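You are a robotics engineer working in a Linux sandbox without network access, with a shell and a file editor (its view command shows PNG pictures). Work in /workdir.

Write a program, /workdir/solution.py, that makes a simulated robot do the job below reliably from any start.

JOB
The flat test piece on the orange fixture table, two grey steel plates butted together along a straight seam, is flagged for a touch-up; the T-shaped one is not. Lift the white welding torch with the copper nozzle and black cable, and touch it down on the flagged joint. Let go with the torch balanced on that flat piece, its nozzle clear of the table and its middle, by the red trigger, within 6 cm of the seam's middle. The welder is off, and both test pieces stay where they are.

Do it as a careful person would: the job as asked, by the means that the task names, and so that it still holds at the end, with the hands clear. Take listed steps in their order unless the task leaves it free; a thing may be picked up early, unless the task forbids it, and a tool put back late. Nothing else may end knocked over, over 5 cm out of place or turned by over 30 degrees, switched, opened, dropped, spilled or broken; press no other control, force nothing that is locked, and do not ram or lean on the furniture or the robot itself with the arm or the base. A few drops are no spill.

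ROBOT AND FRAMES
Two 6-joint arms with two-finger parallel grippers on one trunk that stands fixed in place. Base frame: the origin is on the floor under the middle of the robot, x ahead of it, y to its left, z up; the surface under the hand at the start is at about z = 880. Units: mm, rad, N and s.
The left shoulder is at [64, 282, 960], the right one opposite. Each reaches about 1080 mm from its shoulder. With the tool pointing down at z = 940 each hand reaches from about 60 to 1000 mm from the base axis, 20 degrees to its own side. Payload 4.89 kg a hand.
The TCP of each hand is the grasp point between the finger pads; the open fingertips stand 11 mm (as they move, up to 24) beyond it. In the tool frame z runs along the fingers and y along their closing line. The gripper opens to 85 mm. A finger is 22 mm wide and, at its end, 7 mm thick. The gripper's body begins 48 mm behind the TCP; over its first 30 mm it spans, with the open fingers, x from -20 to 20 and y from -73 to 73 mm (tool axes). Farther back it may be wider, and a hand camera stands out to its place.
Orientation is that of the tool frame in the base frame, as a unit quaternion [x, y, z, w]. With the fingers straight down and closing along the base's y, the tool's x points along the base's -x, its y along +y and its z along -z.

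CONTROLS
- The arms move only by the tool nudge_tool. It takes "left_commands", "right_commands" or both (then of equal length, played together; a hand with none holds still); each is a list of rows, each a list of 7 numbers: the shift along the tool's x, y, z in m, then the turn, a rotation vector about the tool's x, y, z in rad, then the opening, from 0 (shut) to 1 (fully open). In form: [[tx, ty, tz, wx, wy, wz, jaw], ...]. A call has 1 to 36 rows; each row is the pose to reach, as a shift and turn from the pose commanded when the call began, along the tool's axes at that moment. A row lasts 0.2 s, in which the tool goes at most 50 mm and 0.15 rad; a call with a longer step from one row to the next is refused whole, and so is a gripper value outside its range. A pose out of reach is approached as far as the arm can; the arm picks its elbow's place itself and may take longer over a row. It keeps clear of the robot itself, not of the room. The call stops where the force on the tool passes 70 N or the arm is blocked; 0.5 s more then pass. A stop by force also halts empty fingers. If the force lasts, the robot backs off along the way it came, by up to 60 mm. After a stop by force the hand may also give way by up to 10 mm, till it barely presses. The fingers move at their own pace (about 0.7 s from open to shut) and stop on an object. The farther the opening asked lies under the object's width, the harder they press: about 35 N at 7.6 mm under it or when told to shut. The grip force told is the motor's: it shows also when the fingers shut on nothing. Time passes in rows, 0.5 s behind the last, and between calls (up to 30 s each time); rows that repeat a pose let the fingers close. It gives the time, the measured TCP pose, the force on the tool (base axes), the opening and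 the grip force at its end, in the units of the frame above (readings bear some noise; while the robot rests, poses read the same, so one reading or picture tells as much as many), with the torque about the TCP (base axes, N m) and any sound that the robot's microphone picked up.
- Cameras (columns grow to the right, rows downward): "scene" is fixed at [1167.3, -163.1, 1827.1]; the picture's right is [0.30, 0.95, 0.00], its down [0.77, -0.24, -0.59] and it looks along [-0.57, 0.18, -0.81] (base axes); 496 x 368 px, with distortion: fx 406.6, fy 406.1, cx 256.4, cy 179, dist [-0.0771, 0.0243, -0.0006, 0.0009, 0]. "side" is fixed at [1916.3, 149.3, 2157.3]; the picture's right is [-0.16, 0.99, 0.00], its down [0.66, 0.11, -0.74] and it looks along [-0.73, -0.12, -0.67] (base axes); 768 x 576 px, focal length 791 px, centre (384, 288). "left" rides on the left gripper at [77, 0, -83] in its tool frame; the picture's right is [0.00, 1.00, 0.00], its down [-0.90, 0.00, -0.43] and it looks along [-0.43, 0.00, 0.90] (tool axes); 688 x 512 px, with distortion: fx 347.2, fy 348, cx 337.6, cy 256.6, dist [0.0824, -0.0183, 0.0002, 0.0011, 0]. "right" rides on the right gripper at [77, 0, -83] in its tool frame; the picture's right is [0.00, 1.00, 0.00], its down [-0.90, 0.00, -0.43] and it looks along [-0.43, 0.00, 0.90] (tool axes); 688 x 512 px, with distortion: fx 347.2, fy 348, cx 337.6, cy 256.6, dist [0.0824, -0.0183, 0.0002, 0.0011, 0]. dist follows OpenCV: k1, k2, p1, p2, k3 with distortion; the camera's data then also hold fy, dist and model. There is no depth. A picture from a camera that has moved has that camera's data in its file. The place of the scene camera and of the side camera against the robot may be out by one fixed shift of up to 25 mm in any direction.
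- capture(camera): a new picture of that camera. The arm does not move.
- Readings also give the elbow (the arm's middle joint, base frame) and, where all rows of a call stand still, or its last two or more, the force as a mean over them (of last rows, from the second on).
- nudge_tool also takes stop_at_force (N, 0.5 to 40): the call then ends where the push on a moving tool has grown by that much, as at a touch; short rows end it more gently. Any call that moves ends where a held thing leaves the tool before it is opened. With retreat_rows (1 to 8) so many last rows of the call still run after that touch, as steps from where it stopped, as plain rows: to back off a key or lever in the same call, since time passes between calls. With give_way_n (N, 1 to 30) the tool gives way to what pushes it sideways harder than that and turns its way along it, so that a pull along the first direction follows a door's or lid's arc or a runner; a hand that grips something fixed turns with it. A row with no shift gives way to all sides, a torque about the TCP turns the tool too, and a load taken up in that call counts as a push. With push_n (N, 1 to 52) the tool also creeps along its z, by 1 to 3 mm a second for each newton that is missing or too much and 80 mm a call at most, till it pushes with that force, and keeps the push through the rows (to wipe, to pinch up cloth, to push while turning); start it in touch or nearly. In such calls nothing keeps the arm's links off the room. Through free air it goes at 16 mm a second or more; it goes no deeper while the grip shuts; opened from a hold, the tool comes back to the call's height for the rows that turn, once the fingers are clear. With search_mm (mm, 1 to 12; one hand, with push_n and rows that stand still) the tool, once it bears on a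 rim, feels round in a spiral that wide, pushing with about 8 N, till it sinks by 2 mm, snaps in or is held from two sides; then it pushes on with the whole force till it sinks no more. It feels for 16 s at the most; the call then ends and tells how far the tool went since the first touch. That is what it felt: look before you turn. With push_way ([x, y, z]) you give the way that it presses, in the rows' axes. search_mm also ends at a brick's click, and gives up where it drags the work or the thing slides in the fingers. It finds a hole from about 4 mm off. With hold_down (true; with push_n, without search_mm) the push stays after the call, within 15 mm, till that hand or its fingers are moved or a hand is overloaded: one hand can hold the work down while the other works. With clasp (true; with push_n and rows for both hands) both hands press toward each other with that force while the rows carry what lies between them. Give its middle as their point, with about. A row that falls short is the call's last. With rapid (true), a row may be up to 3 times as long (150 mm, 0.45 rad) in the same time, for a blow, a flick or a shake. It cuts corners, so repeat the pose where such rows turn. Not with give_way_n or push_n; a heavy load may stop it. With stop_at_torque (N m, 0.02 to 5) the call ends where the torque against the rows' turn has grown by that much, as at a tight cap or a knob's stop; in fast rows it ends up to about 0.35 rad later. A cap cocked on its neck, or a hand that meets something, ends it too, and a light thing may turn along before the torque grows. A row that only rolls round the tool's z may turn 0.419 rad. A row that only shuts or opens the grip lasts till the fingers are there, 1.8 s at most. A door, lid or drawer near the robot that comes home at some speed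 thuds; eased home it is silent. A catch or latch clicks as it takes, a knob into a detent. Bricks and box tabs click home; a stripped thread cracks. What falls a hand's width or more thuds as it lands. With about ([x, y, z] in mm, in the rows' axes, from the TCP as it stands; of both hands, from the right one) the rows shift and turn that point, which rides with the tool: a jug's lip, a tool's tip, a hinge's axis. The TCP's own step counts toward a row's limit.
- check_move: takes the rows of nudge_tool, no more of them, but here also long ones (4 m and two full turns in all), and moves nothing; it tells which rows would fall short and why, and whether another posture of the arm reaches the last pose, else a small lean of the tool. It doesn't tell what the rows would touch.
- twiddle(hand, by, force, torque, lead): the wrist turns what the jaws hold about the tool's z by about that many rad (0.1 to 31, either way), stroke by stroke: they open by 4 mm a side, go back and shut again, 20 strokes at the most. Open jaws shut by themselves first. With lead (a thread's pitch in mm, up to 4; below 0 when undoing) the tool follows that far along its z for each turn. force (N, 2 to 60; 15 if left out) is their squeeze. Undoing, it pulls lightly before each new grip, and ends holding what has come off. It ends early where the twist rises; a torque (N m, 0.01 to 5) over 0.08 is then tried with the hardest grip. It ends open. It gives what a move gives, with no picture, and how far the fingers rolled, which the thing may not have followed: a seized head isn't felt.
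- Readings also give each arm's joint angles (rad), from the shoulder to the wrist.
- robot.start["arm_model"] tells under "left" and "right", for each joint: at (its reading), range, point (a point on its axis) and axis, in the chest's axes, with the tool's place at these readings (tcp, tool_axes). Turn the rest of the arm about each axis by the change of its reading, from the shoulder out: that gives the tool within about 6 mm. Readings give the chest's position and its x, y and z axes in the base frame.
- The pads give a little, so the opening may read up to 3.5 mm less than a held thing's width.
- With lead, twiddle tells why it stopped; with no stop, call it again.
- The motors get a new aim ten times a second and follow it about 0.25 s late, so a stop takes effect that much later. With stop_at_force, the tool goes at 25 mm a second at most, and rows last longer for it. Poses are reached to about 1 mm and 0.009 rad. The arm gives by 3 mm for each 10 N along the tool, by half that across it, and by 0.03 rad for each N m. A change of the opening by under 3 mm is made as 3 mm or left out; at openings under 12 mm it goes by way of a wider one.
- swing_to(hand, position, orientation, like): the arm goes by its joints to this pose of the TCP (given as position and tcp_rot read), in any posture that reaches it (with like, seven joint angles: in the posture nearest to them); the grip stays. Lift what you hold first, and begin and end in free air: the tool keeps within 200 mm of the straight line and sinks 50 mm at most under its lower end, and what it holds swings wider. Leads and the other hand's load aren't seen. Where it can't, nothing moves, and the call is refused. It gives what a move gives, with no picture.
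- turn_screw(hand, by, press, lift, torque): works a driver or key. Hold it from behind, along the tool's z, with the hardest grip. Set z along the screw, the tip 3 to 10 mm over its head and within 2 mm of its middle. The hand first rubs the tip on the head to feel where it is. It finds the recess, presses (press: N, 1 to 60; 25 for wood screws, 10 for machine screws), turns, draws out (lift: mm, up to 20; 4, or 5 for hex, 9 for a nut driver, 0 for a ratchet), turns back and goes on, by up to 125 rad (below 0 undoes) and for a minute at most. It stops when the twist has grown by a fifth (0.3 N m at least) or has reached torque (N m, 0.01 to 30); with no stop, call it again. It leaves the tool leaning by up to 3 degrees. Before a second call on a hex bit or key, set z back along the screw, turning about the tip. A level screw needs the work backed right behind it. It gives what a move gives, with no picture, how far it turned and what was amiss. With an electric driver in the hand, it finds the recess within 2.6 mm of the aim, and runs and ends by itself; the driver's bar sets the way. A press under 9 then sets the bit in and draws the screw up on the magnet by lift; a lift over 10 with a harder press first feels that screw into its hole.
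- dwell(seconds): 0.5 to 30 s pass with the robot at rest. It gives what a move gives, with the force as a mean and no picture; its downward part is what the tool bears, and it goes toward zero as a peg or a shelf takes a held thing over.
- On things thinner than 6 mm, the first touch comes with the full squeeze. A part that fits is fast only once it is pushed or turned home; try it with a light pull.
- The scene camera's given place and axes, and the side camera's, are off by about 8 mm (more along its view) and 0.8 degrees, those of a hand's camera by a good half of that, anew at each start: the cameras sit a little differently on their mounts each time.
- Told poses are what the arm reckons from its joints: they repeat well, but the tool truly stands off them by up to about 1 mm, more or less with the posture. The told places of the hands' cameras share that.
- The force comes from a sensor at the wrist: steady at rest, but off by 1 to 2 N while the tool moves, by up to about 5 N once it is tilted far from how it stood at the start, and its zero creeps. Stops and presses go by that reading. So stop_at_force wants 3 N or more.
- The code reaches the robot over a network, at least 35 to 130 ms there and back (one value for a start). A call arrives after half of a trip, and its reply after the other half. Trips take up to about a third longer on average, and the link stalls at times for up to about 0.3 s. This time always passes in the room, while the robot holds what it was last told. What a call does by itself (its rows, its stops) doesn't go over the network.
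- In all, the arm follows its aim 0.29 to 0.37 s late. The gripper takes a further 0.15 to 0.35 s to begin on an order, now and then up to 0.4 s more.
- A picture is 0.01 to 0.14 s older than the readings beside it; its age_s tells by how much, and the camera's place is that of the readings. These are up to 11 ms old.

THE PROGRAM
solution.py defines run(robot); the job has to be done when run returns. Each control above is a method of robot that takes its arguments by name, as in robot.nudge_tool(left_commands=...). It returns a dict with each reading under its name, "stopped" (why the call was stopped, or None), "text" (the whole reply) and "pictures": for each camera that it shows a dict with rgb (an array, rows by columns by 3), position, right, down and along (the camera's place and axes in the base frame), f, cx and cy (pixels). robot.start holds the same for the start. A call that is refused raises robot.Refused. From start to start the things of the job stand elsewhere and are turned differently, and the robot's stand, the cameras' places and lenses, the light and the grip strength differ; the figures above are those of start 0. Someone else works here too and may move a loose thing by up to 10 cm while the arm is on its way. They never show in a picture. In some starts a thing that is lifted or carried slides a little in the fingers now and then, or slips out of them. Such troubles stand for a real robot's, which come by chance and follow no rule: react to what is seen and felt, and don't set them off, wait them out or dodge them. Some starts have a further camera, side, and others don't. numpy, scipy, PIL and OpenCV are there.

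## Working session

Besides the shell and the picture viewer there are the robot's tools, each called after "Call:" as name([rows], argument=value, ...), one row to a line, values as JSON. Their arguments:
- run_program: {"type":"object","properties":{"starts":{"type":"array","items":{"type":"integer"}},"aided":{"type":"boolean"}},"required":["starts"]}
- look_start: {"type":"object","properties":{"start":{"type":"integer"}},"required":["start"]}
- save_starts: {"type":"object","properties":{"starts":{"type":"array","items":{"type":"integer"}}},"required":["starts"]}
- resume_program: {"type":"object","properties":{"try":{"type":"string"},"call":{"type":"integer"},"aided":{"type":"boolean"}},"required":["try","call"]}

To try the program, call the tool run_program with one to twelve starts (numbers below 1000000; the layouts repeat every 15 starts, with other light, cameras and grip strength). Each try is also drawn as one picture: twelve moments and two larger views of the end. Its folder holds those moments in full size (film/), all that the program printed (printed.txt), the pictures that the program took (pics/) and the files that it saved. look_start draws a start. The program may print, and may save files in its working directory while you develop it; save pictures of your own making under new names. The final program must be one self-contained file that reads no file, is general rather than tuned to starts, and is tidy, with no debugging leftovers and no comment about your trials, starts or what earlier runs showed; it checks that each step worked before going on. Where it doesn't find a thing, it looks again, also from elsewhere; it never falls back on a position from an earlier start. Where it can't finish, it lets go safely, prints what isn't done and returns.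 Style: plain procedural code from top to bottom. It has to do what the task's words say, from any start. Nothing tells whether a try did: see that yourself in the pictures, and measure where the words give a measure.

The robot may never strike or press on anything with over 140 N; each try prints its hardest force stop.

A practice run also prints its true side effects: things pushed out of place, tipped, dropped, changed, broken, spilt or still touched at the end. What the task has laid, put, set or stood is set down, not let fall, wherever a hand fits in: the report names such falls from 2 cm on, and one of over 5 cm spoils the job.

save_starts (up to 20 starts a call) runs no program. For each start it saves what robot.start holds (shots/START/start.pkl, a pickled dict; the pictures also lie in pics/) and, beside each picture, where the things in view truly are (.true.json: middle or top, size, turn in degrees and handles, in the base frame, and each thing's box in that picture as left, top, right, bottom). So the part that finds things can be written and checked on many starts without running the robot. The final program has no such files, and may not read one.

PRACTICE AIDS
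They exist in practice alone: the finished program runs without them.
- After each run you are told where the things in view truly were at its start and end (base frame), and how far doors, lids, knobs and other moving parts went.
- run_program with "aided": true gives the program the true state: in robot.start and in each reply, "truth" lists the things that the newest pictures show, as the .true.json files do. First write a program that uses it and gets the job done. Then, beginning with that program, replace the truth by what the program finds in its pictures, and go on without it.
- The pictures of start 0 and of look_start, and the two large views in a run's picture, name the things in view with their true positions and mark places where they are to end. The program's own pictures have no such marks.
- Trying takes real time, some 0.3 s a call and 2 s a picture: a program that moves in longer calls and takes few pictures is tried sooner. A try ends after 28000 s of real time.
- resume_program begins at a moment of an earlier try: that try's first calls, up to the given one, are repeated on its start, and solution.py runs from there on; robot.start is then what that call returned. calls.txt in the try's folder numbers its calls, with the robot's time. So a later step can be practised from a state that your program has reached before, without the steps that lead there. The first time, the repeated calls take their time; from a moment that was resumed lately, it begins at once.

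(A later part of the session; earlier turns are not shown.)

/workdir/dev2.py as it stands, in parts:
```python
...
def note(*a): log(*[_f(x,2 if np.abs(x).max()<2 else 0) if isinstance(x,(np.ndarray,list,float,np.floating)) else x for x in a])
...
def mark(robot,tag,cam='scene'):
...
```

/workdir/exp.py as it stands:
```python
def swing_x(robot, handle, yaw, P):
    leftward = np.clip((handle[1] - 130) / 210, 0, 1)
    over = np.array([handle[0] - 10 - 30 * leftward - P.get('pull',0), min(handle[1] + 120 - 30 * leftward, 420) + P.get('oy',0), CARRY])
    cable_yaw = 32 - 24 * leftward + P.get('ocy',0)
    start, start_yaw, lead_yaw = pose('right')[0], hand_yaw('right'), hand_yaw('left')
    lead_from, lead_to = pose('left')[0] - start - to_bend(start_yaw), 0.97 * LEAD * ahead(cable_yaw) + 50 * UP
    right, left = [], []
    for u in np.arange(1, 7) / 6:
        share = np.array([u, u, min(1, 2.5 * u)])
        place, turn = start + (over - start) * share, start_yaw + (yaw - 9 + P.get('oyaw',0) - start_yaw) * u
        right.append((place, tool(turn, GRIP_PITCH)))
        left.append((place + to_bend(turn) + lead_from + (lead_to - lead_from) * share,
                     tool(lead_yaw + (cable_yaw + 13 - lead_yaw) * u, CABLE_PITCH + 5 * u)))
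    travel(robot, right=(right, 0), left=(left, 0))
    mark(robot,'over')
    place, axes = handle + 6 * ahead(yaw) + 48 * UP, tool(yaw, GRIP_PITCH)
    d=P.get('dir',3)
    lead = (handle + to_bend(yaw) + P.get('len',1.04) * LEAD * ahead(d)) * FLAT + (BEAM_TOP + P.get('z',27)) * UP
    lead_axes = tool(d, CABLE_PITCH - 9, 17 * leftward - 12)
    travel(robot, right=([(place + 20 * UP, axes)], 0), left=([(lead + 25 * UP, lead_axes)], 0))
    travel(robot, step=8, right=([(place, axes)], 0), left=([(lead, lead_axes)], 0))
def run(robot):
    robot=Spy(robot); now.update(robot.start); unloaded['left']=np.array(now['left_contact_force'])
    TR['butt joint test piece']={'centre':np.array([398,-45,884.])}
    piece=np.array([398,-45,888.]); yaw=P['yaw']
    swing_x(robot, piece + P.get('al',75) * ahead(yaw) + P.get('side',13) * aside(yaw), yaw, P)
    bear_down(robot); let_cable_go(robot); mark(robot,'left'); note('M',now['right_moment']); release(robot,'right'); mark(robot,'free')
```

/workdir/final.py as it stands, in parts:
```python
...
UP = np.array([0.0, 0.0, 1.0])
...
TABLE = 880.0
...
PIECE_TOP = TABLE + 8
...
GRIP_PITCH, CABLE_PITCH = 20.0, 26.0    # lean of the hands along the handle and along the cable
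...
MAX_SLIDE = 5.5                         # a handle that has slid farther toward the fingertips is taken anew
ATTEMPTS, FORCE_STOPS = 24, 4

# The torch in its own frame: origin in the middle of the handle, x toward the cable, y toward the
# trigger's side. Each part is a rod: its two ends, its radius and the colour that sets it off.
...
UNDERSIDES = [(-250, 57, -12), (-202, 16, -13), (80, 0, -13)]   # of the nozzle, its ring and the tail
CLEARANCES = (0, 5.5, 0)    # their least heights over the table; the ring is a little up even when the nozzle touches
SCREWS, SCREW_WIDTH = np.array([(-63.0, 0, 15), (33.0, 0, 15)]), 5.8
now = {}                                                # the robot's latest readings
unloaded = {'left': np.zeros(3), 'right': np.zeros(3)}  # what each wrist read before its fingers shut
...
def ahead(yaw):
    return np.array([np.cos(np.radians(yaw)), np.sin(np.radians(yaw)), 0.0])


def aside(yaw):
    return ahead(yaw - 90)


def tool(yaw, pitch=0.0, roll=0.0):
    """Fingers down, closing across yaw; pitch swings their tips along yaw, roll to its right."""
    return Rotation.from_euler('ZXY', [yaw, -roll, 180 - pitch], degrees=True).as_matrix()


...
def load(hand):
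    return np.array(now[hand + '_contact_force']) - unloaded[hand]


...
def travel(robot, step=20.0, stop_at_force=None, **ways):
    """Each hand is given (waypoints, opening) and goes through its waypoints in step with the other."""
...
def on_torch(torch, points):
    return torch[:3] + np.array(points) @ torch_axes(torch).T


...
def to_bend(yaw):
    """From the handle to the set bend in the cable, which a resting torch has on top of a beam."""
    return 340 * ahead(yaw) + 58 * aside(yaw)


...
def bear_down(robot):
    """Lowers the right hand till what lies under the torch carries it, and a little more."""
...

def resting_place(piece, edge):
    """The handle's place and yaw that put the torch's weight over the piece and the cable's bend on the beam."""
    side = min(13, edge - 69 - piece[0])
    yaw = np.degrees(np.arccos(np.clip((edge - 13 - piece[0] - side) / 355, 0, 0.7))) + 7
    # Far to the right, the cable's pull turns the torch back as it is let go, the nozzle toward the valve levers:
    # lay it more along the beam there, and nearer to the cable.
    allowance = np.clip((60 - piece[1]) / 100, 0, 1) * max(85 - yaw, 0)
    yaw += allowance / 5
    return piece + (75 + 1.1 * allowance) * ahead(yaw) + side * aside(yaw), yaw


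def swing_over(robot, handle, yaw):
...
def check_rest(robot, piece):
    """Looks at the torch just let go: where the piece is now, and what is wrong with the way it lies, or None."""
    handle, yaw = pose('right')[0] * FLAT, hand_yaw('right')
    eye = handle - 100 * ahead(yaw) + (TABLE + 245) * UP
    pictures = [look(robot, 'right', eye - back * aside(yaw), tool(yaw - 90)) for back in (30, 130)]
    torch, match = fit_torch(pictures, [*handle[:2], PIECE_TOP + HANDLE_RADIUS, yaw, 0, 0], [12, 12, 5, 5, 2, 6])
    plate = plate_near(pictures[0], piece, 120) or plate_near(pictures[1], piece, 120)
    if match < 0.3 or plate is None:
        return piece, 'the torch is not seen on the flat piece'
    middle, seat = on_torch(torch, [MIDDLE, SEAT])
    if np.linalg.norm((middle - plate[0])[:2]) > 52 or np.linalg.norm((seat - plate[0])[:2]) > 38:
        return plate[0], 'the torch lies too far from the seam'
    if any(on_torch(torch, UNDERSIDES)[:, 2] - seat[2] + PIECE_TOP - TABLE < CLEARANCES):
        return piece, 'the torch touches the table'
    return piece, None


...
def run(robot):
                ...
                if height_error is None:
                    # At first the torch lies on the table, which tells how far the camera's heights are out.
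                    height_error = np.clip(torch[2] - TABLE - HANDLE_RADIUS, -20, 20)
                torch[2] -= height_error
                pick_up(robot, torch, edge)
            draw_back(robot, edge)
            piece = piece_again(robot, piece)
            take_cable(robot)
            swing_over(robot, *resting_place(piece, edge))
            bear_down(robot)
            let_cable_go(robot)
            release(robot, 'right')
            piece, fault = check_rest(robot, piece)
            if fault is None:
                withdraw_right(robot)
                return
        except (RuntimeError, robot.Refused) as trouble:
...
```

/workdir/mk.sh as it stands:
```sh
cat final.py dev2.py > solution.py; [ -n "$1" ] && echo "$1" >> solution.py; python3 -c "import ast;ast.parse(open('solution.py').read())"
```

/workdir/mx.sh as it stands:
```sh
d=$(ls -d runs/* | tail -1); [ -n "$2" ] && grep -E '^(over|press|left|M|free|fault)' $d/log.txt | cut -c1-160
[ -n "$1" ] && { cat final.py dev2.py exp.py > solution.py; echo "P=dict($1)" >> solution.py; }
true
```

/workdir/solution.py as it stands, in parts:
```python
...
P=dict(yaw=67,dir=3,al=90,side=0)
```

```bash
cd /workdir; python3 - <<'E'
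s=open('final.py').read()
def rep(a,b):
    global s
    assert s.count(a)==1,a
    s=s.replace(a,b)
rep('''def resting_place(piece, edge):
    """The handle's place and yaw that put the torch's weight over the piece and the cable's bend on the beam."""
''','''def resting_place(piece, edge, faults):
    """The handle's place and yaw that put the torch's weight over the piece and the cable's bend on the beam.
    A torch that has tipped before is shifted, to bring the piece nearer to the end that sank."""
''')
rep('''    yaw += allowance / 5
    return piece + (75 + 1.1 * allowance) * ahead(yaw) + side * aside(yaw), yaw
''','''    yaw += allowance / 5
    along = np.clip(75 + 0.8 * allowance + 12 * (faults.count(NOZZLE_DOWN) - faults.count(TAIL_DOWN)), 55, 97)
    return piece + along * ahead(yaw) + side * aside(yaw), yaw
''')
rep('''    if any(on_torch(torch, UNDERSIDES)[:, 2] - seat[2] + PIECE_TOP - TABLE < CLEARANCES):
        return piece, 'the torch touches the table'
    return piece, None
''','''    nozzle_low, ring_low, tail_low = on_torch(torch, UNDERSIDES)[:, 2] - seat[2] + PIECE_TOP - TABLE < CLEARANCES
    return piece, NOZZLE_DOWN if nozzle_low or ring_low else TAIL_DOWN if tail_low else None
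''')
rep('''ATTEMPTS, FORCE_STOPS = 24, 4
''','''ATTEMPTS, FORCE_STOPS = 24, 4
NOZZLE_DOWN, TAIL_DOWN = 'the nozzle touches the table', "the torch's tail touches the table"
''')
rep('resting_place(piece, edge))','resting_place(piece, edge, faults))')
rep("CLEARANCES = (0, 5.5, 0)    #","CLEARANCES = (0, 5.5, -3)   #")
open('final.py','w').write(s)
E
awk 'length>120' final.py; grep -n CLEARANCES final.py; sh mk.sh
```

```text
33:CLEARANCES = (0, 5.5, -3)   # their least heights over the table; the ring is a little up even when the nozzle touches
557:    nozzle_low, ring_low, tail_low = on_torch(torch, UNDERSIDES)[:, 2] - seat[2] + PIECE_TOP - TABLE < CLEARANCES
```

Call:
run_program(starts=[169,184,154,109], aided=true)

```text
start 169: the program ran to its end; ended at 226 s after 122 calls; force stops 0; side effects: none; picture: runs/070_start169/film.png
truly, at the start (base frame, mm): welding torch middle [819.0, -263.0, 896.0], turned -50.0 degrees; butt joint test piece middle [398.0, -45.0, 884.0], turned -132.0 degrees; toggle clamp arm middle [581.0, -485.0, 1013.0], turned to -0.1 degrees (shut -3.0, open 78.0); clamp piston rod middle [490.0, -485.0, 968.0], slid to -0.1 (shut -4.0, open 50.0); steel beam workpiece middle [671.0, 165.0, 925.0], turned -90.0 degrees; side pusher pad middle [757.0, -565.0, 930.0], slid to 1.0 (shut -22.0, open 3.0); welding torch nozzle middle [784.0, -403.0, 896.0], turned -50.0 degrees; clamp piston rod middle [840.0, -485.0, 968.0], slid to -0.1 (shut -4.0, open 50.0); T-joint test piece middle [445.0, 340.0, 902.0], turned -90.0 degrees; side pusher pad middle [715.0, -698.0, 930.0], slid to 0.9 (shut -22.0, open 3.0); toggle clamp arm middle [931.0, -485.0, 1013.0], turned to -0.1 degrees (shut -3.0, open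 78.0); side pusher pad middle [757.0, -85.0, 930.0], slid to 1.0 (shut -22.0, open 3.0); welding torch trigger middle [830.0, -225.0, 896.0], slid to -0.0 (shut 0.0, open 4.0); clamp valve lever middle [259.0, -356.0, 848.0], turned to 50.0 degrees (shut -50.0, open 50.0); end pusher pad middle [637.0, -765.0, 929.0], slid to 0.8 (shut -22.0, open 3.0); end pusher valve lever middle [259.0, -549.0, 848.0], turned to -50.0 degrees (shut -50.0, open 50.0)
truly, at the end (base frame, mm): welding torch middle [378.0, -39.0, 905.0], turned -63.0 degrees; butt joint test piece middle [398.0, -45.0, 884.0], turned -132.0 degrees; welding torch trigger middle [397.0, -5.0, 904.0], slid to -0.0 (shut 0.0, open 4.0); welding torch nozzle middle [312.0, -167.0, 912.0], turned -63.0 degrees; side pusher valve lever middle [259.0, -201.0, 848.0], turned to 50.0 degrees (shut -50.0, open 50.0); side pusher pad middle [757.0, 375.0, 930.0], slid to 1.0 (shut -22.0, open 3.0); clamp valve lever middle [259.0, -356.0, 848.0], turned to 50.0 degrees (shut -50.0, open 50.0); steel beam workpiece middle [671.0, 165.0, 925.0], turned -90.0 degrees; T-joint test piece middle [445.0, 340.0, 902.0], turned -90.0 degrees
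truly, parts that move: toggle clamp arm turns from -3 (shut) to 78 (open) degrees: -0.1 at the start, -0.1 to -0.1 on the way, -0.1 at the end; clamp piston rod slides from -4 (shut) to 50 (open) mm: -0.1 at the start, -0.1 to -0.1 on the way, -0.1 at the end; side pusher pad slides from -22 (shut) to 3 (open) mm: 1 at the start, 0.9 to 1 on the way, 1 at the end; toggle clamp arm turns from -3 (shut) to 78 (open) degrees: -0.1 at the start, -0.1 to -0.1 on the way, -0.1 at the end; welding torch trigger slides from 0 (shut) to 4 (open) mm: -0 at the start, -0 to -0 on the way, -0 at the end; clamp valve lever turns from -50 (shut) to 50 (open) degrees: 50 at the start, 50 to 50 on the way, 50 at the end; end pusher pad slides from -22 (shut) to 3 (open) mm: 0.8 at the start, 0.8 to 0.8 on the way, 0.8 at the end; end pusher valve lever turns from -50 (shut) to 50 (open) degrees: -50 at the start, -50 to -50 on the way, -50 at the end

start 184: the program ran to its end; ended at 128 s after 69 calls; force stops 0; side effects: none; picture: runs/070_start184/film.png
truly, at the start (base frame, mm): welding torch middle [819.0, -263.0, 896.0], turned -50.0 degrees; butt joint test piece middle [398.0, -45.0, 884.0], turned -132.0 degrees; toggle clamp arm middle [580.0, -485.0, 1013.0], turned to -0.1 degrees (shut -3.0, open 78.0); clamp piston rod middle [490.0, -485.0, 968.0], slid to -0.1 (shut -4.0, open 50.0); steel beam workpiece middle [672.0, 165.0, 925.0], turned -90.0 degrees; side pusher pad middle [757.0, -565.0, 930.0], slid to 1.0 (shut -22.0, open 3.0); clamp piston rod middle [840.0, -485.0, 968.0], slid to -0.1 (shut -4.0, open 50.0); side pusher pad middle [715.0, -698.0, 930.0], slid to 0.9 (shut -22.0, open 3.0); welding torch nozzle middle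 [784.0, -403.0, 896.0], turned -50.0 degrees; side pusher pad middle [757.0, -85.0, 930.0], slid to 1.0 (shut -22.0, open 3.0); end pusher pad middle [637.0, -765.0, 929.0], slid to 0.8 (shut -22.0, open 3.0); toggle clamp arm middle [930.0, -485.0, 1013.0], turned to -0.1 degrees (shut -3.0, open 78.0); T-joint test piece middle [445.0, 340.0, 902.0], turned -90.0 degrees; welding torch trigger middle [830.0, -225.0, 896.0], slid to -0.0 (shut 0.0, open 4.0); side pusher pad middle [757.0, 375.0, 930.0], slid to 1.0 (shut -22.0, open 3.0); end pusher valve lever middle [259.0, -549.0, 848.0], turned to -50.0 degrees (shut -50.0, open 50.0)
truly, at the end (base frame, mm): welding torch middle [385.0, -19.0, 906.0], turned -67.0 degrees; butt joint test piece middle [398.0, -45.0, 884.0], turned -132.0 degrees; welding torch trigger middle [407.0, 14.0, 904.0], slid to -0.0 (shut 0.0, open 4.0); toggle clamp arm middle [581.0, 745.0, 1013.0], turned to -0.1 degrees (shut -3.0, open 78.0); welding torch nozzle middle [310.0, -142.0, 910.0], turned -67.0 degrees; clamp piston rod middle [490.0, 745.0, 968.0], slid to -0.1 (shut -4.0, open 50.0); side pusher valve lever middle [259.0, -201.0, 848.0], turned to 50.0 degrees (shut -50.0, open 50.0); clamp piston rod middle [840.0, 745.0, 968.0], slid to -0.1 (shut -4.0, open 50.0); side pusher pad middle [757.0, 820.0, 930.0], slid to 1.0 (shut -22.0, open 3.0); side pusher pad middle [757.0, 375.0, 930.0], slid to 1.0 (shut -22.0, open 3.0); steel beam workpiece middle [672.0, 165.0, 925.0], turned -90.0 degrees; clamp valve lever middle [259.0, -356.0, 848.0], turned to 50.0 degrees (shut -50.0, open 50.0); T-joint test piece middle [445.0, 340.0, 902.0], turned -90.0 degrees
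truly, parts that move: toggle clamp arm turns from -3 (shut) to 78 (open) degrees: -0.1 at the start, -0.1 to -0.1 on the way, -0.1 at the end; clamp piston rod slides from -4 (shut) to 50 (open) mm: -0.1 at the start, -0.1 to -0.1 on the way, -0.1 at the end; side pusher pad slides from -22 (shut) to 3 (open) mm: 1 at the start, 0.9 to 1 on the way, 1 at the end; end pusher pad slides from -22 (shut) to 3 (open) mm: 0.8 at the start, 0.8 to 0.8 on the way, 0.8 at the end; toggle clamp arm turns from -3 (shut) to 78 (open) degrees: -0.1 at the start, -0.1 to -0.1 on the way, -0.1 at the end; welding torch trigger slides from 0 (shut) to 4 (open) mm: -0 at the start, -0 to -0 on the way, -0 at the end; end pusher valve lever turns from -50 (shut) to 50 (open) degrees: -50 at the start, -50 to -50 on the way, -50 at the end; side pusher valve lever turns from -50 (shut) to 50 (open) degrees: 50 at the start, 50 to 50 on the way, 50 at the end

start 154: the program ran to its end; ended at 177 s after 95 calls; force stops 0; side effects: none; picture: runs/070_start154/film.png
truly, at the start (base frame, mm): welding torch middle [819.0, -263.0, 896.0], turned -50.0 degrees; butt joint test piece middle [398.0, -45.0, 884.0], turned -132.0 degrees; toggle clamp arm middle [581.0, -485.0, 1013.0], turned to -0.1 degrees (shut -3.0, open 78.0); steel beam workpiece middle [671.0, 165.0, 925.0], turned -90.0 degrees; clamp piston rod middle [490.0, -485.0, 968.0], slid to -0.1 (shut -4.0, open 50.0); side pusher pad middle [757.0, -85.0, 930.0], slid to 1.0 (shut -22.0, open 3.0); T-joint test piece middle [445.0, 340.0, 902.0], turned -90.0 degrees; welding torch nozzle middle [784.0, -403.0, 896.0], turned -50.0 degrees; side pusher pad middle [757.0, 375.0, 930.0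], slid to 1.0 (shut -22.0, open 3.0); side pusher pad middle [757.0, -565.0, 930.0], slid to 1.0 (shut -22.0, open 3.0); clamp piston rod middle [840.0, -485.0, 968.0], slid to -0.1 (shut -4.0, open 50.0); clamp valve lever middle [259.0, -356.0, 848.0], turned to 50.0 degrees (shut -50.0, open 50.0); side pusher valve lever middle [259.0, -201.0, 848.0], turned to 50.0 degrees (shut -50.0, open 50.0)
truly, at the end (base frame, mm): welding torch middle [385.0, -20.0, 905.0], turned -68.0 degrees; butt joint test piece middle [398.0, -45.0, 884.0], turned -132.0 degrees; welding torch trigger middle [408.0, 13.0, 904.0], slid to -0.0 (shut 0.0, open 4.0); toggle clamp arm middle [581.0, 745.0, 1013.0], turned to -0.1 degrees (shut -3.0, open 78.0); welding torch nozzle middle [308.0, -141.0, 906.0], turned -68.0 degrees; clamp piston rod middle [490.0, 745.0, 968.0], slid to -0.1 (shut -4.0, open 50.0); side pusher valve lever middle [259.0, -201.0, 848.0], turned to 50.0 degrees (shut -50.0, open 50.0); side pusher pad middle [757.0, 375.0, 930.0], slid to 1.0 (shut -22.0, open 3.0); steel beam workpiece middle [671.0, 165.0, 925.0], turned -90.0 degrees; clamp valve lever middle [259.0, -356.0, 848.0], turned to 50.0 degrees (shut -50.0, open 50.0); T-joint test piece middle [445.0, 340.0, 902.0], turned -90.0 degrees
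truly, parts that move: toggle clamp arm turns from -3 (shut) to 78 (open) degrees: -0.1 at the start, -0.1 to -0.1 on the way, -0.1 at the end; clamp piston rod slides from -4 (shut) to 50 (open) mm: -0.1 at the start, -0.1 to -0.1 on the way, -0.1 at the end; side pusher pad slides from -22 (shut) to 3 (open) mm: 1 at the start, 0.9 to 1 on the way, 1 at the end; clamp valve lever turns from -50 (shut) to 50 (open) degrees: 50 at the start, 50 to 50 on the way, 50 at the end; side pusher valve lever turns from -50 (shut) to 50 (open) degrees: 50 at the start, 50 to 50 on the way, 50 at the end; toggle clamp arm turns from -3 (shut) to 78 (open) degrees: -0.1 at the start, -0.1 to -0.1 on the way, -0.1 at the end; welding torch trigger slides from 0 (shut) to 4 (open) mm: -0 at the start, -0 to -0 on the way, -0 at the end; toggle clamp arm turns from -3 (shut) to 78 (open) degrees: -0.1 at the start, -0.1 to -0.1 on the way, -0.1 at the end

start 109: the program ran to its end; ended at 733 s after 393 calls; force stops 0; side effects: none; picture: runs/070_start109/film.png
truly, at the start (base frame, mm): welding torch middle [819.0, -263.0, 896.0], turned -50.0 degrees; butt joint test piece middle [398.0, -45.0, 884.0], turned -132.0 degrees; clamp piston rod middle [490.0, -485.0, 968.0], slid to -0.1 (shut -4.0, open 50.0); toggle clamp arm middle [581.0, -485.0, 1013.0], turned to -0.1 degrees (shut -3.0, open 78.0); steel beam workpiece middle [671.0, 165.0, 925.0], turned -90.0 degrees; clamp valve lever middle [259.0, -356.0, 848.0], turned to 50.0 degrees (shut -50.0, open 50.0); T-joint test piece middle [445.0, 340.0, 902.0], turned -90.0 degrees; side pusher pad middle [757.0, -85.0, 930.0], slid to 1.0 (shut -22.0, open 3.0); side pusher valve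 lever middle [259.0, -201.0, 848.0], turned to 50.0 degrees (shut -50.0, open 50.0); end pusher valve lever middle [259.0, -549.0, 848.0], turned to -50.0 degrees (shut -50.0, open 50.0); welding torch nozzle middle [784.0, -403.0, 896.0], turned -50.0 degrees; side pusher pad middle [757.0, 375.0, 930.0], slid to 1.0 (shut -22.0, open 3.0); side pusher pad middle [757.0, -565.0, 930.0], slid to 1.0 (shut -22.0, open 3.0); clamp piston rod middle [840.0, -485.0, 968.0], slid to -0.1 (shut -4.0, open 50.0)
truly, at the end (base frame, mm): welding torch middle [375.0, -45.0, 902.0], turned -63.0 degrees; butt joint test piece middle [398.0, -46.0, 884.0], turned -132.0 degrees; toggle clamp arm middle [581.0, 745.0, 1013.0], turned to -0.1 degrees (shut -3.0, open 78.0); welding torch trigger middle [394.0, -10.0, 903.0], slid to -0.0 (shut 0.0, open 4.0); welding torch nozzle middle [310.0, -174.0, 901.0], turned -62.0 degrees; clamp piston rod middle [490.0, 745.0, 968.0], slid to -0.1 (shut -4.0, open 50.0); side pusher valve lever middle [259.0, -201.0, 848.0], turned to 50.0 degrees (shut -50.0, open 50.0); side pusher pad middle [757.0, 375.0, 930.0], slid to 1.0 (shut -22.0, open 3.0); clamp valve lever middle [259.0, -356.0, 848.0], turned to 50.0 degrees (shut -50.0, open 50.0); steel beam workpiece middle [671.0, 165.0, 925.0], turned -90.0 degrees; T-joint test piece middle [445.0, 340.0, 902.0], turned -90.0 degrees
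truly, parts that move: clamp piston rod slides from -4 (shut) to 50 (open) mm: -0.1 at the start, -0.1 to -0.1 on the way, -0.1 at the end; toggle clamp arm turns from -3 (shut) to 78 (open) degrees: -0.1 at the start, -0.1 to -0.1 on the way, -0.1 at the end; clamp valve lever turns from -50 (shut) to 50 (open) degrees: 50 at the start, 50 to 50 on the way, 50 at the end; side pusher pad slides from -22 (shut) to 3 (open) mm: 1 at the start, 0.9 to 1 on the way, 1 at the end; side pusher valve lever turns from -50 (shut) to 50 (open) degrees: 50 at the start, 50 to 50 on the way, 50 at the end; end pusher valve lever turns from -50 (shut) to 50 (open) degrees: -50 at the start, -50 to -50 on the way, -50 at the end; toggle clamp arm turns from -3 (shut) to 78 (open) degrees: -0.1 at the start, -0.1 to -0.1 on the way, -0.1 at the end; welding torch trigger slides from 0 (shut) to 4 (open) mm: -0 at the start, -0 to -0 on the way, -0 at the end
```

```bash
cd /workdir; for d in runs/070_*; do echo == $d; grep -E '^(fault|rest|press|free|aside)' $d/log.txt | cut -c1-190 | head -20; done
```

```text
== runs/070_start109
press  c49 t92 R 447,45,919 w36 F 3.3,5.7,9.3 L 861,348,986 w15 F 14.1,3.5,20.5 T 449,48,906 ypr 68.1,0.1,9.2 clr 25 nz 912 s-3 sag13 g42 d 32
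free   c59 t116 T 467,67,900 ypr 64.7,-1.9,-5.2 clr 13 nz 904 d 49
rest 462,69,892,65,-4,-14 0.66 clr 10,16,1 the torch lies too far from the seam
press  c103 t192 R 441,40,914 w36 F -0.3,5.3,16.8 L 860,344,981 w16 F 14.1,6.1,7.8 T 443,42,901 ypr 68.1,-5.0,8.6 clr 42 nz 927 s-4 sag12 g42 d 32
free   c115 t218 T 453,52,901 ypr 64.7,-4.9,-18.1 clr 15 nz 908 d 34
rest 447,55,898,66,-5,-19 0.64 clr 8,17,-2 the torch lies too far from the seam
fault pick_up a move was stopped in row 7 (right hand): the held thing left the tool 444,49,995 600,620,1200
press  c172 t317 R 442,42,913 w36 F -2.1,4.0,15.2 L 858,344,977 w24 F 14.1,5.4,3.5 T 444,44,901 ypr 68.6,-4.8,9.8 clr 42 nz 927 s-4 sag11 g43 d 33
free   c181 t339 T 452,54,901 ypr 65.5,-4.9,-21.1 clr 12 nz 906 d 35
rest 447,57,898,66,-5,-17 0.66 clr 10,17,-1 the torch lies too far from the seam
fault pick_up a move was stopped in row 7 (right hand): the held thing left the tool 443,51,1000 600,621,1200
press  c236 t435 R 441,39,924 w36 F -2.8,3.9,14.0 L 860,345,978 w19 F 14.2,6.2,3.4 T 443,43,902 ypr 68.6,-4.8,-7.5 clr 26 nz 916 s-7 sag22 g43 d 28
free   c248 t462 T 443,43,902 ypr 67.9,-4.9,-15.1 clr 19 nz 911 d 28
rest 438,44,895,68,-6,-2 0.70 clr 30,25,-6 the torch's tail touches the table
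fault take_cable the cable was not caught 360,59,990 912,362,1110
press  c321 t598 R 436,30,911 w36 F -0.6,5.8,9.0 L 853,333,978 w25 F 13.9,5.4,6.7 T 438,33,903 ypr 67.8,-4.9,-9.2 clr 25 nz 916 s-5 sag7 g42 d 26
free   c332 t623 T 438,32,903 ypr 66.1,-4.7,-12.7 clr 21 nz 913 d 27
rest 433,34,896,66,-7,-1 0.68 clr 31,26,-6 the torch's tail touches the table
press  c375 t697 R 432,20,913 w37 F -3.7,4.3,8.5 L 854,324,993 w16 F 40.7,13.5,33.1 T 434,22,905 ypr 68.8,-0.0,4.0 clr 19 nz 908 s-3 sag8 g43 d 27
free   c387 t724 T 434,22,905 ypr 67.6,-0.0,-5.7 clr 9 nz 901 d 26
== runs/070_start154
fault pick_up a move was stopped in row 7 (right hand): the held thing left the tool 865,-176,995 601,620,1197
fault pick_up a move was stopped in row 7 (right hand): the held thing left the tool 866,-171,1003 600,620,1200
press  c77 t140 R 448,46,912 w36 F 4.3,6.0,4.5 L 868,342,984 w26 F 10.0,3.1,12.3 T 445,37,906 ypr 66.7,0.1,9.2 clr 25 nz 912 s9 sag6 g35 d 28
free   c89 t168 T 451,41,904 ypr 61.9,-0.5,-0.0 clr 16 nz 906 d 31
rest 459,35,891,62,-2,-3 0.64 clr 16,16,5 None
== runs/070_start169
press  c51 t94 R 442,42,913 w36 F 3.4,5.7,9.7 L 851,351,991 w16 F 16.5,6.8,26.8 T 442,40,902 ypr 68.8,-4.5,8.6 clr 40 nz 926 s2 sag11 g30 d 31
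free   c63 t121 T 453,52,901 ypr 64.4,-3.8,-1.7 clr 26 nz 915 d 37
rest 453,58,901,65,-5,-1 0.63 clr 28,23,-3 the torch's tail touches the table
press  c107 t195 R 436,27,915 w36 F 1.1,3.6,5.9 L 846,338,985 w18 F 16.9,4.0,15.2 T 436,25,905 ypr 69.7,-0.3,9.8 clr 26 nz 913 s2 sag10 g30 d 27
free   c116 t217 T 438,27,904 ypr 66.8,-3.0,-5.7 clr 22 nz 912 d 25
rest 439,32,905,67,-5,8 0.64 clr 35,24,-2 None
== runs/070_start184
press  c51 t92 R 447,45,915 w36 F 4.5,6.2,9.9 L 860,346,988 w18 F 11.7,6.8,20.1 T 447,42,902 ypr 67.4,-4.0,8.6 clr 38 nz 924 s2 sag13 g31 d 31
free   c63 t119 T 450,42,903 ypr 62.7,-1.7,0.6 clr 21 nz 910 d 33
rest 451,42,894,62,-3,3 0.64 clr 25,20,3 None
```

```bash
cd /workdir; for d in runs/061_start169 runs/061_start184 runs/061_start124; do echo == $d; grep -E '^(fault|rest|press|free|aside|over)' $d/log.txt | cut -c1-190 | head -20; done; python3 - <<'E'
import pickle,numpy as np
R=pickle.load(open('runs/061_start169/rec.pkl','rb'))
for e in R[14:]:
    r=e['r']; print(e['n'],e['call'][:7],np.round(r['right_position']),r['right_gripper_width'],r['right_contact_force'],r['right_moment'],np.round(r['left_position']),r['left_gripper_width'],r['left_contact_force'])
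E
```

```text
== runs/061_start169
over   c38 t76 R 422,144,1008 w36 F 7.6,5.0,-10.4 L 828,526,1061 w26 F 2.1,-14.4,1.5 T 421,140,989 ypr 61.3,16.0,9.8 clr 39 nz 933 s8 sag17 g31
press  c48 t90 R 436,29,918 w36 F 4.4,6.8,9.0 L 843,340,998 w20 F 8.2,8.3,41.5 T 436,26,905 ypr 69.8,-0.1,9.2 clr 25 nz 912 s3 sag13 g31 d 27
free   c60 t116 T 448,31,906 ypr 56.6,0.7,-4.6 clr 8 nz 900 d 31
rest 449,37,911,57,1,-0 0.60 clr 9,9,14 None
== runs/061_start184
over   c38 t75 R 424,140,1009 w36 F 6.5,5.4,-10.9 L 837,517,1058 w38 F 6.4,-15.5,-1.3 T 424,138,992 ypr 60.5,11.7,9.2 clr 60 nz 952 s6 sag16 g31
press  c48 t88 R 438,26,915 w36 F 2.5,1.6,9.9 L 849,329,978 w14 F 2.5,-0.5,5.0 T 438,24,903 ypr 68.6,-4.4,9.2 clr 42 nz 927 s1 sag12 g30 d 30
free   c57 t110 T 447,28,906 ypr 56.4,0.7,-4.6 clr 8 nz 900 d 32
rest 447,29,902,56,1,-4 0.63 clr 6,8,14 None
== runs/061_start124
over   c38 t78 R 425,144,1011 w36 F 7.4,5.4,-10.9 L 838,522,1060 w26 F 5.6,-13.4,-1.8 T 424,141,993 ypr 60.0,12.5,9.2 clr 58 nz 950 s7 sag16 g28
press  c48 t92 R 440,31,919 w37 F 4.4,6.1,7.7 L 853,337,996 w18 F 11.1,12.6,39.4 T 440,27,905 ypr 68.0,-0.2,7.5 clr 23 nz 911 s4 sag14 g28 d 25
free   c59 t117 T 449,31,906 ypr 57.9,1.3,0.0 clr 10 nz 901 d 31
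rest 448,33,899,58,-1,-6 0.63 clr 10,13,8 None
15 nudge_t [ 820. -245. 1020.] 85.2 [0.5, -0.2, 0.4] [0.0, 0.06, -0.01] [ 599.  620. 1199.] 85.2 [-0.3, 0.0, 0.0]Traceback (most recent call last):
  File "<stdin>", line 4, in <module>
KeyError: 'right_position'
```

```bash
cd /workdir; python3 - <<'E'
s=open('exp.py').read()
s=s.replace("unloaded['left']=np.array(now['left_contact_force'])","unloaded['left']=np.array(now['left_contact_force']); unloaded['right']=np.array([0,0,3.])")
s=s.replace("bear_down(robot); let_cable_go","bear_down(robot)\n    for _ in range(P.get('wait',0)): now.update(robot.dwell(seconds=30)); note('M',now['right_moment'])\n    let_cable_go")
s=s.replace("    travel(robot, step=8, right=([(place, axes)], 0), left=([(lead, lead_axes)], 0))\n","""    if P.get('bend'):
        b=P['bend']; c=place+20*UP+to_bend(yaw)
        travel(robot, step=10, right=([(c-to_bend(yaw+b)+P.get('bz',0)*UP, tool(yaw+b,GRIP_PITCH))], 0)); note('M',now['right_moment']); mark(robot,'over')
        travel(robot, step=10, right=([(place+20*UP, axes)], 0)); note('M',now['right_moment'])
    travel(robot, step=8, right=([(place, axes)], 0), left=([(lead, lead_axes)], 0))
""")
open('exp.py','w').write(s)
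E
sh mx.sh "yaw=69,dir=3,al=78,bend=16,bz=25"; grep -h -E '^(press|free)' runs/05[0-8]*/log.txt runs/061*/log.txt 2>/dev/null | awk '{for(i=1;i<=NF;i++) if($i=="ypr") printf "%s %s %s | ", $1,$(i-1),$(i+1); if($1=="free") print ""}' | tail -42
```

```text
press 533,125,904 88.0,-2.5,9.7 | free 535,124,905 81.8,0.2,-2.9 | 
press 533,122,906 89.4,-0.1,11.0 | free 535,122,905 81.8,0.1,-3.4 | 
press 445,23,905 64.3,-0.6,9.2 | free 450,24,908 58.5,3.3,0.0 | 
press 443,18,906 64.2,-0.0,9.8 | free 454,30,903 64.4,-1.7,0.6 | 
press 723,33,967 33.0,-1.0,6.9 | press 510,183,905 68.3,0.1,-1.1 | free 514,182,906 64.0,1.0,-1.7 | 
press 508,178,904 70.1,-0.1,-0.6 | free 512,176,905 63.9,0.2,-3.4 | 
press 566,103,905 67.6,0.1,3.4 | free 569,104,905 65.1,0.5,0.0 | 
press 566,99,906 70.2,0.0,11.6 | free 569,99,905 66.5,0.1,-2.3 | 
press 535,253,902 74.9,-4.7,10.3 | free 538,251,906 70.0,1.5,0.0 | 
press 535,251,904 78.8,-2.8,8.6 | free 538,250,905 70.6,0.5,-2.9 | 
press 542,15,905 75.2,-0.3,9.8 | free 549,15,910 67.1,4.2,-1.7 | 
press 542,14,905 75.5,-0.4,9.2 | free 545,12,907 71.3,2.0,-1.7 | 
press 681,29,967 33.6,-1.0,10.4 | press 439,13,911 64.5,-2.6,-86.6 | free 449,31,904 60.1,0.0,0.0 | 
press 734,32,966 33.4,-2.8,11.0 | press 576,249,905 83.0,-0.3,6.9 | free 576,248,907 81.4,1.9,-0.6 | 
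press 540,17,905 77.2,-0.4,9.2 | free 544,19,904 71.4,0.0,0.0 | 
press 440,27,905 68.0,-0.2,7.5 | free 449,31,906 57.9,1.3,0.0 | 
press 540,17,905 77.2,-0.3,9.8 | free 544,18,904 71.9,0.0,0.0 | 
press 514,89,905 71.7,-0.2,8.6 | free 518,89,904 65.8,0.0,0.0 | 
press 436,26,905 69.8,-0.1,9.2 | free 448,31,906 56.6,0.7,-4.6 | 
press 438,24,903 68.6,-4.4,9.2 | free 447,28,906 56.4,0.7,-4.6 | 
```

Call:
resume_program(try="061_start169", call=37, aided=true)

```text
start 169: the program ran to its end; ended at 123 s after 27 calls; force stops 0; side effects: none; picture: runs/071_start169/film.png
truly, at the start (base frame, mm): welding torch middle [819.0, -263.0, 896.0], turned -50.0 degrees; butt joint test piece middle [398.0, -45.0, 884.0], turned -132.0 degrees; toggle clamp arm middle [581.0, -485.0, 1013.0], turned to -0.1 degrees (shut -3.0, open 78.0); clamp piston rod middle [490.0, -485.0, 968.0], slid to -0.1 (shut -4.0, open 50.0); steel beam workpiece middle [671.0, 165.0, 925.0], turned -90.0 degrees; side pusher pad middle [757.0, -565.0, 930.0], slid to 1.0 (shut -22.0, open 3.0); welding torch nozzle middle [784.0, -403.0, 896.0], turned -50.0 degrees; clamp piston rod middle [840.0, -485.0, 968.0], slid to -0.1 (shut -4.0, open 50.0); T-joint test piece middle [445.0, 340.0, 902.0], turned -90.0 degrees; side pusher pad middle [715.0, -698.0, 930.0], slid to 0.9 (shut -22.0, open 3.0); toggle clamp arm middle [931.0, -485.0, 1013.0], turned to -0.1 degrees (shut -3.0, open 78.0); side pusher pad middle [757.0, -85.0, 930.0], slid to 1.0 (shut -22.0, open 3.0); welding torch trigger middle [830.0, -225.0, 896.0], slid to -0.0 (shut 0.0, open 4.0); clamp valve lever middle [259.0, -356.0, 848.0], turned to 50.0 degrees (shut -50.0, open 50.0);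 end pusher pad middle [637.0, -765.0, 929.0], slid to 0.8 (shut -22.0, open 3.0); end pusher valve lever middle [259.0, -549.0, 848.0], turned to -50.0 degrees (shut -50.0, open 50.0)
truly, at the end (base frame, mm): welding torch middle [378.0, -23.0, 904.0], turned -73.0 degrees; butt joint test piece middle [398.0, -45.0, 884.0], turned -132.0 degrees; welding torch trigger middle [403.0, 8.0, 905.0], slid to -0.0 (shut 0.0, open 4.0); toggle clamp arm middle [581.0, 745.0, 1013.0], turned to -0.1 degrees (shut -3.0, open 78.0); welding torch nozzle middle [291.0, -138.0, 901.0], turned -73.0 degrees; steel beam workpiece middle [671.0, 165.0, 925.0], turned -90.0 degrees; clamp piston rod middle [490.0, 745.0, 968.0], slid to -0.1 (shut -4.0, open 50.0); T-joint test piece middle [445.0, 340.0, 902.0], turned -90.0 degrees; side pusher valve lever middle [259.0, -201.0, 848.0], turned to 50.0 degrees (shut -50.0, open 50.0); side pusher pad middle [757.0, -85.0, 930.0], slid to 1.0 (shut -22.0, open 3.0); toggle clamp arm middle [931.0, 745.0, 1013.0], turned to -0.1 degrees (shut -3.0, open 78.0)
truly, parts that move: toggle clamp arm turns from -3 (shut) to 78 (open) degrees: -0.1 at the start, -0.1 to -0.1 on the way, -0.1 at the end; clamp piston rod slides from -4 (shut) to 50 (open) mm: -0.1 at the start, -0.1 to -0.1 on the way, -0.1 at the end; side pusher pad slides from -22 (shut) to 3 (open) mm: 1 at the start, 0.9 to 1 on the way, 1 at the end; toggle clamp arm turns from -3 (shut) to 78 (open) degrees: -0.1 at the start, -0.1 to -0.1 on the way, -0.1 at the end; welding torch trigger slides from 0 (shut) to 4 (open) mm: -0 at the start, -0 to -0 on the way, -0 at the end; clamp valve lever turns from -50 (shut) to 50 (open) degrees: 50 at the start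, 50 to 50 on the way, 50 at the end; end pusher pad slides from -22 (shut) to 3 (open) mm: 0.8 at the start, 0.8 to 0.8 on the way, 0.8 at the end; end pusher valve lever turns from -50 (shut) to 50 (open) degrees: -50 at the start, -50 to -50 on the way, -50 at the end
```

```bash
cd /workdir; sh mx.sh "" 1
```

```text
over   c1 t76 R 427,144,1009 w36 F 7.0,4.9,-10.3 L 842,520,1060 w26 F 6.7,-16.8,-0.8 T 426,141,991 ypr 59.6,14.2,9.8 clr 49 nz 942 s8 sag16 g31
M -0.42,0.08,0.12
over   c4 t83 R 528,-9,980 w36 F 0.1,-0.9,-13.7 L 858,340,1007 w26 F 2.0,0.5,7.6 T 528,-12,965 ypr 85.1,4.2,9.8 clr 66 nz 955 s4 sag15 g31
M -0.31,0.04,-0.16
press  c14 t98 R 442,31,919 w36 F 4.8,7.7,8.2 L 856,337,996 w18 F 12.0,11.3,40.2 T 441,29,906 ypr 67.4,0.1,9.2 clr 25 nz 912 s2 sag13 g31 d 26
left   c22 t115 R 442,30,919 w36 F 4.5,3.2,7.1 T 442,28,905 ypr 66.9,-0.4,9.2 clr 26 nz 913 s2 sag13 g30 d 26
M -0.03,-0.18,-0.89
free   c26 t122 T 448,33,906 ypr 57.3,1.3,-0.0 clr 10 nz 901 d 32
```

```bash
cd /workdir; sed -i 's/75 + 0.8 \* allowance + 12 \* (faults.count(NOZZLE_DOWN) - faults.count(TAIL_DOWN)), 55, 97)/75 + allowance \/ 2 + 12 * (faults.count(NOZZLE_DOWN) - faults.count(TAIL_DOWN)), 55, 88)/' final.py; grep -n "allowance" final.py; sh mk.sh
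```

```text
491:    allowance = np.clip((60 - piece[1]) / 100, 0, 1) * max(85 - yaw, 0)
492:    yaw += allowance / 5
493:    along = np.clip(75 + allowance / 2 + 12 * (faults.count(NOZZLE_DOWN) - faults.count(TAIL_DOWN)), 55, 88)
```

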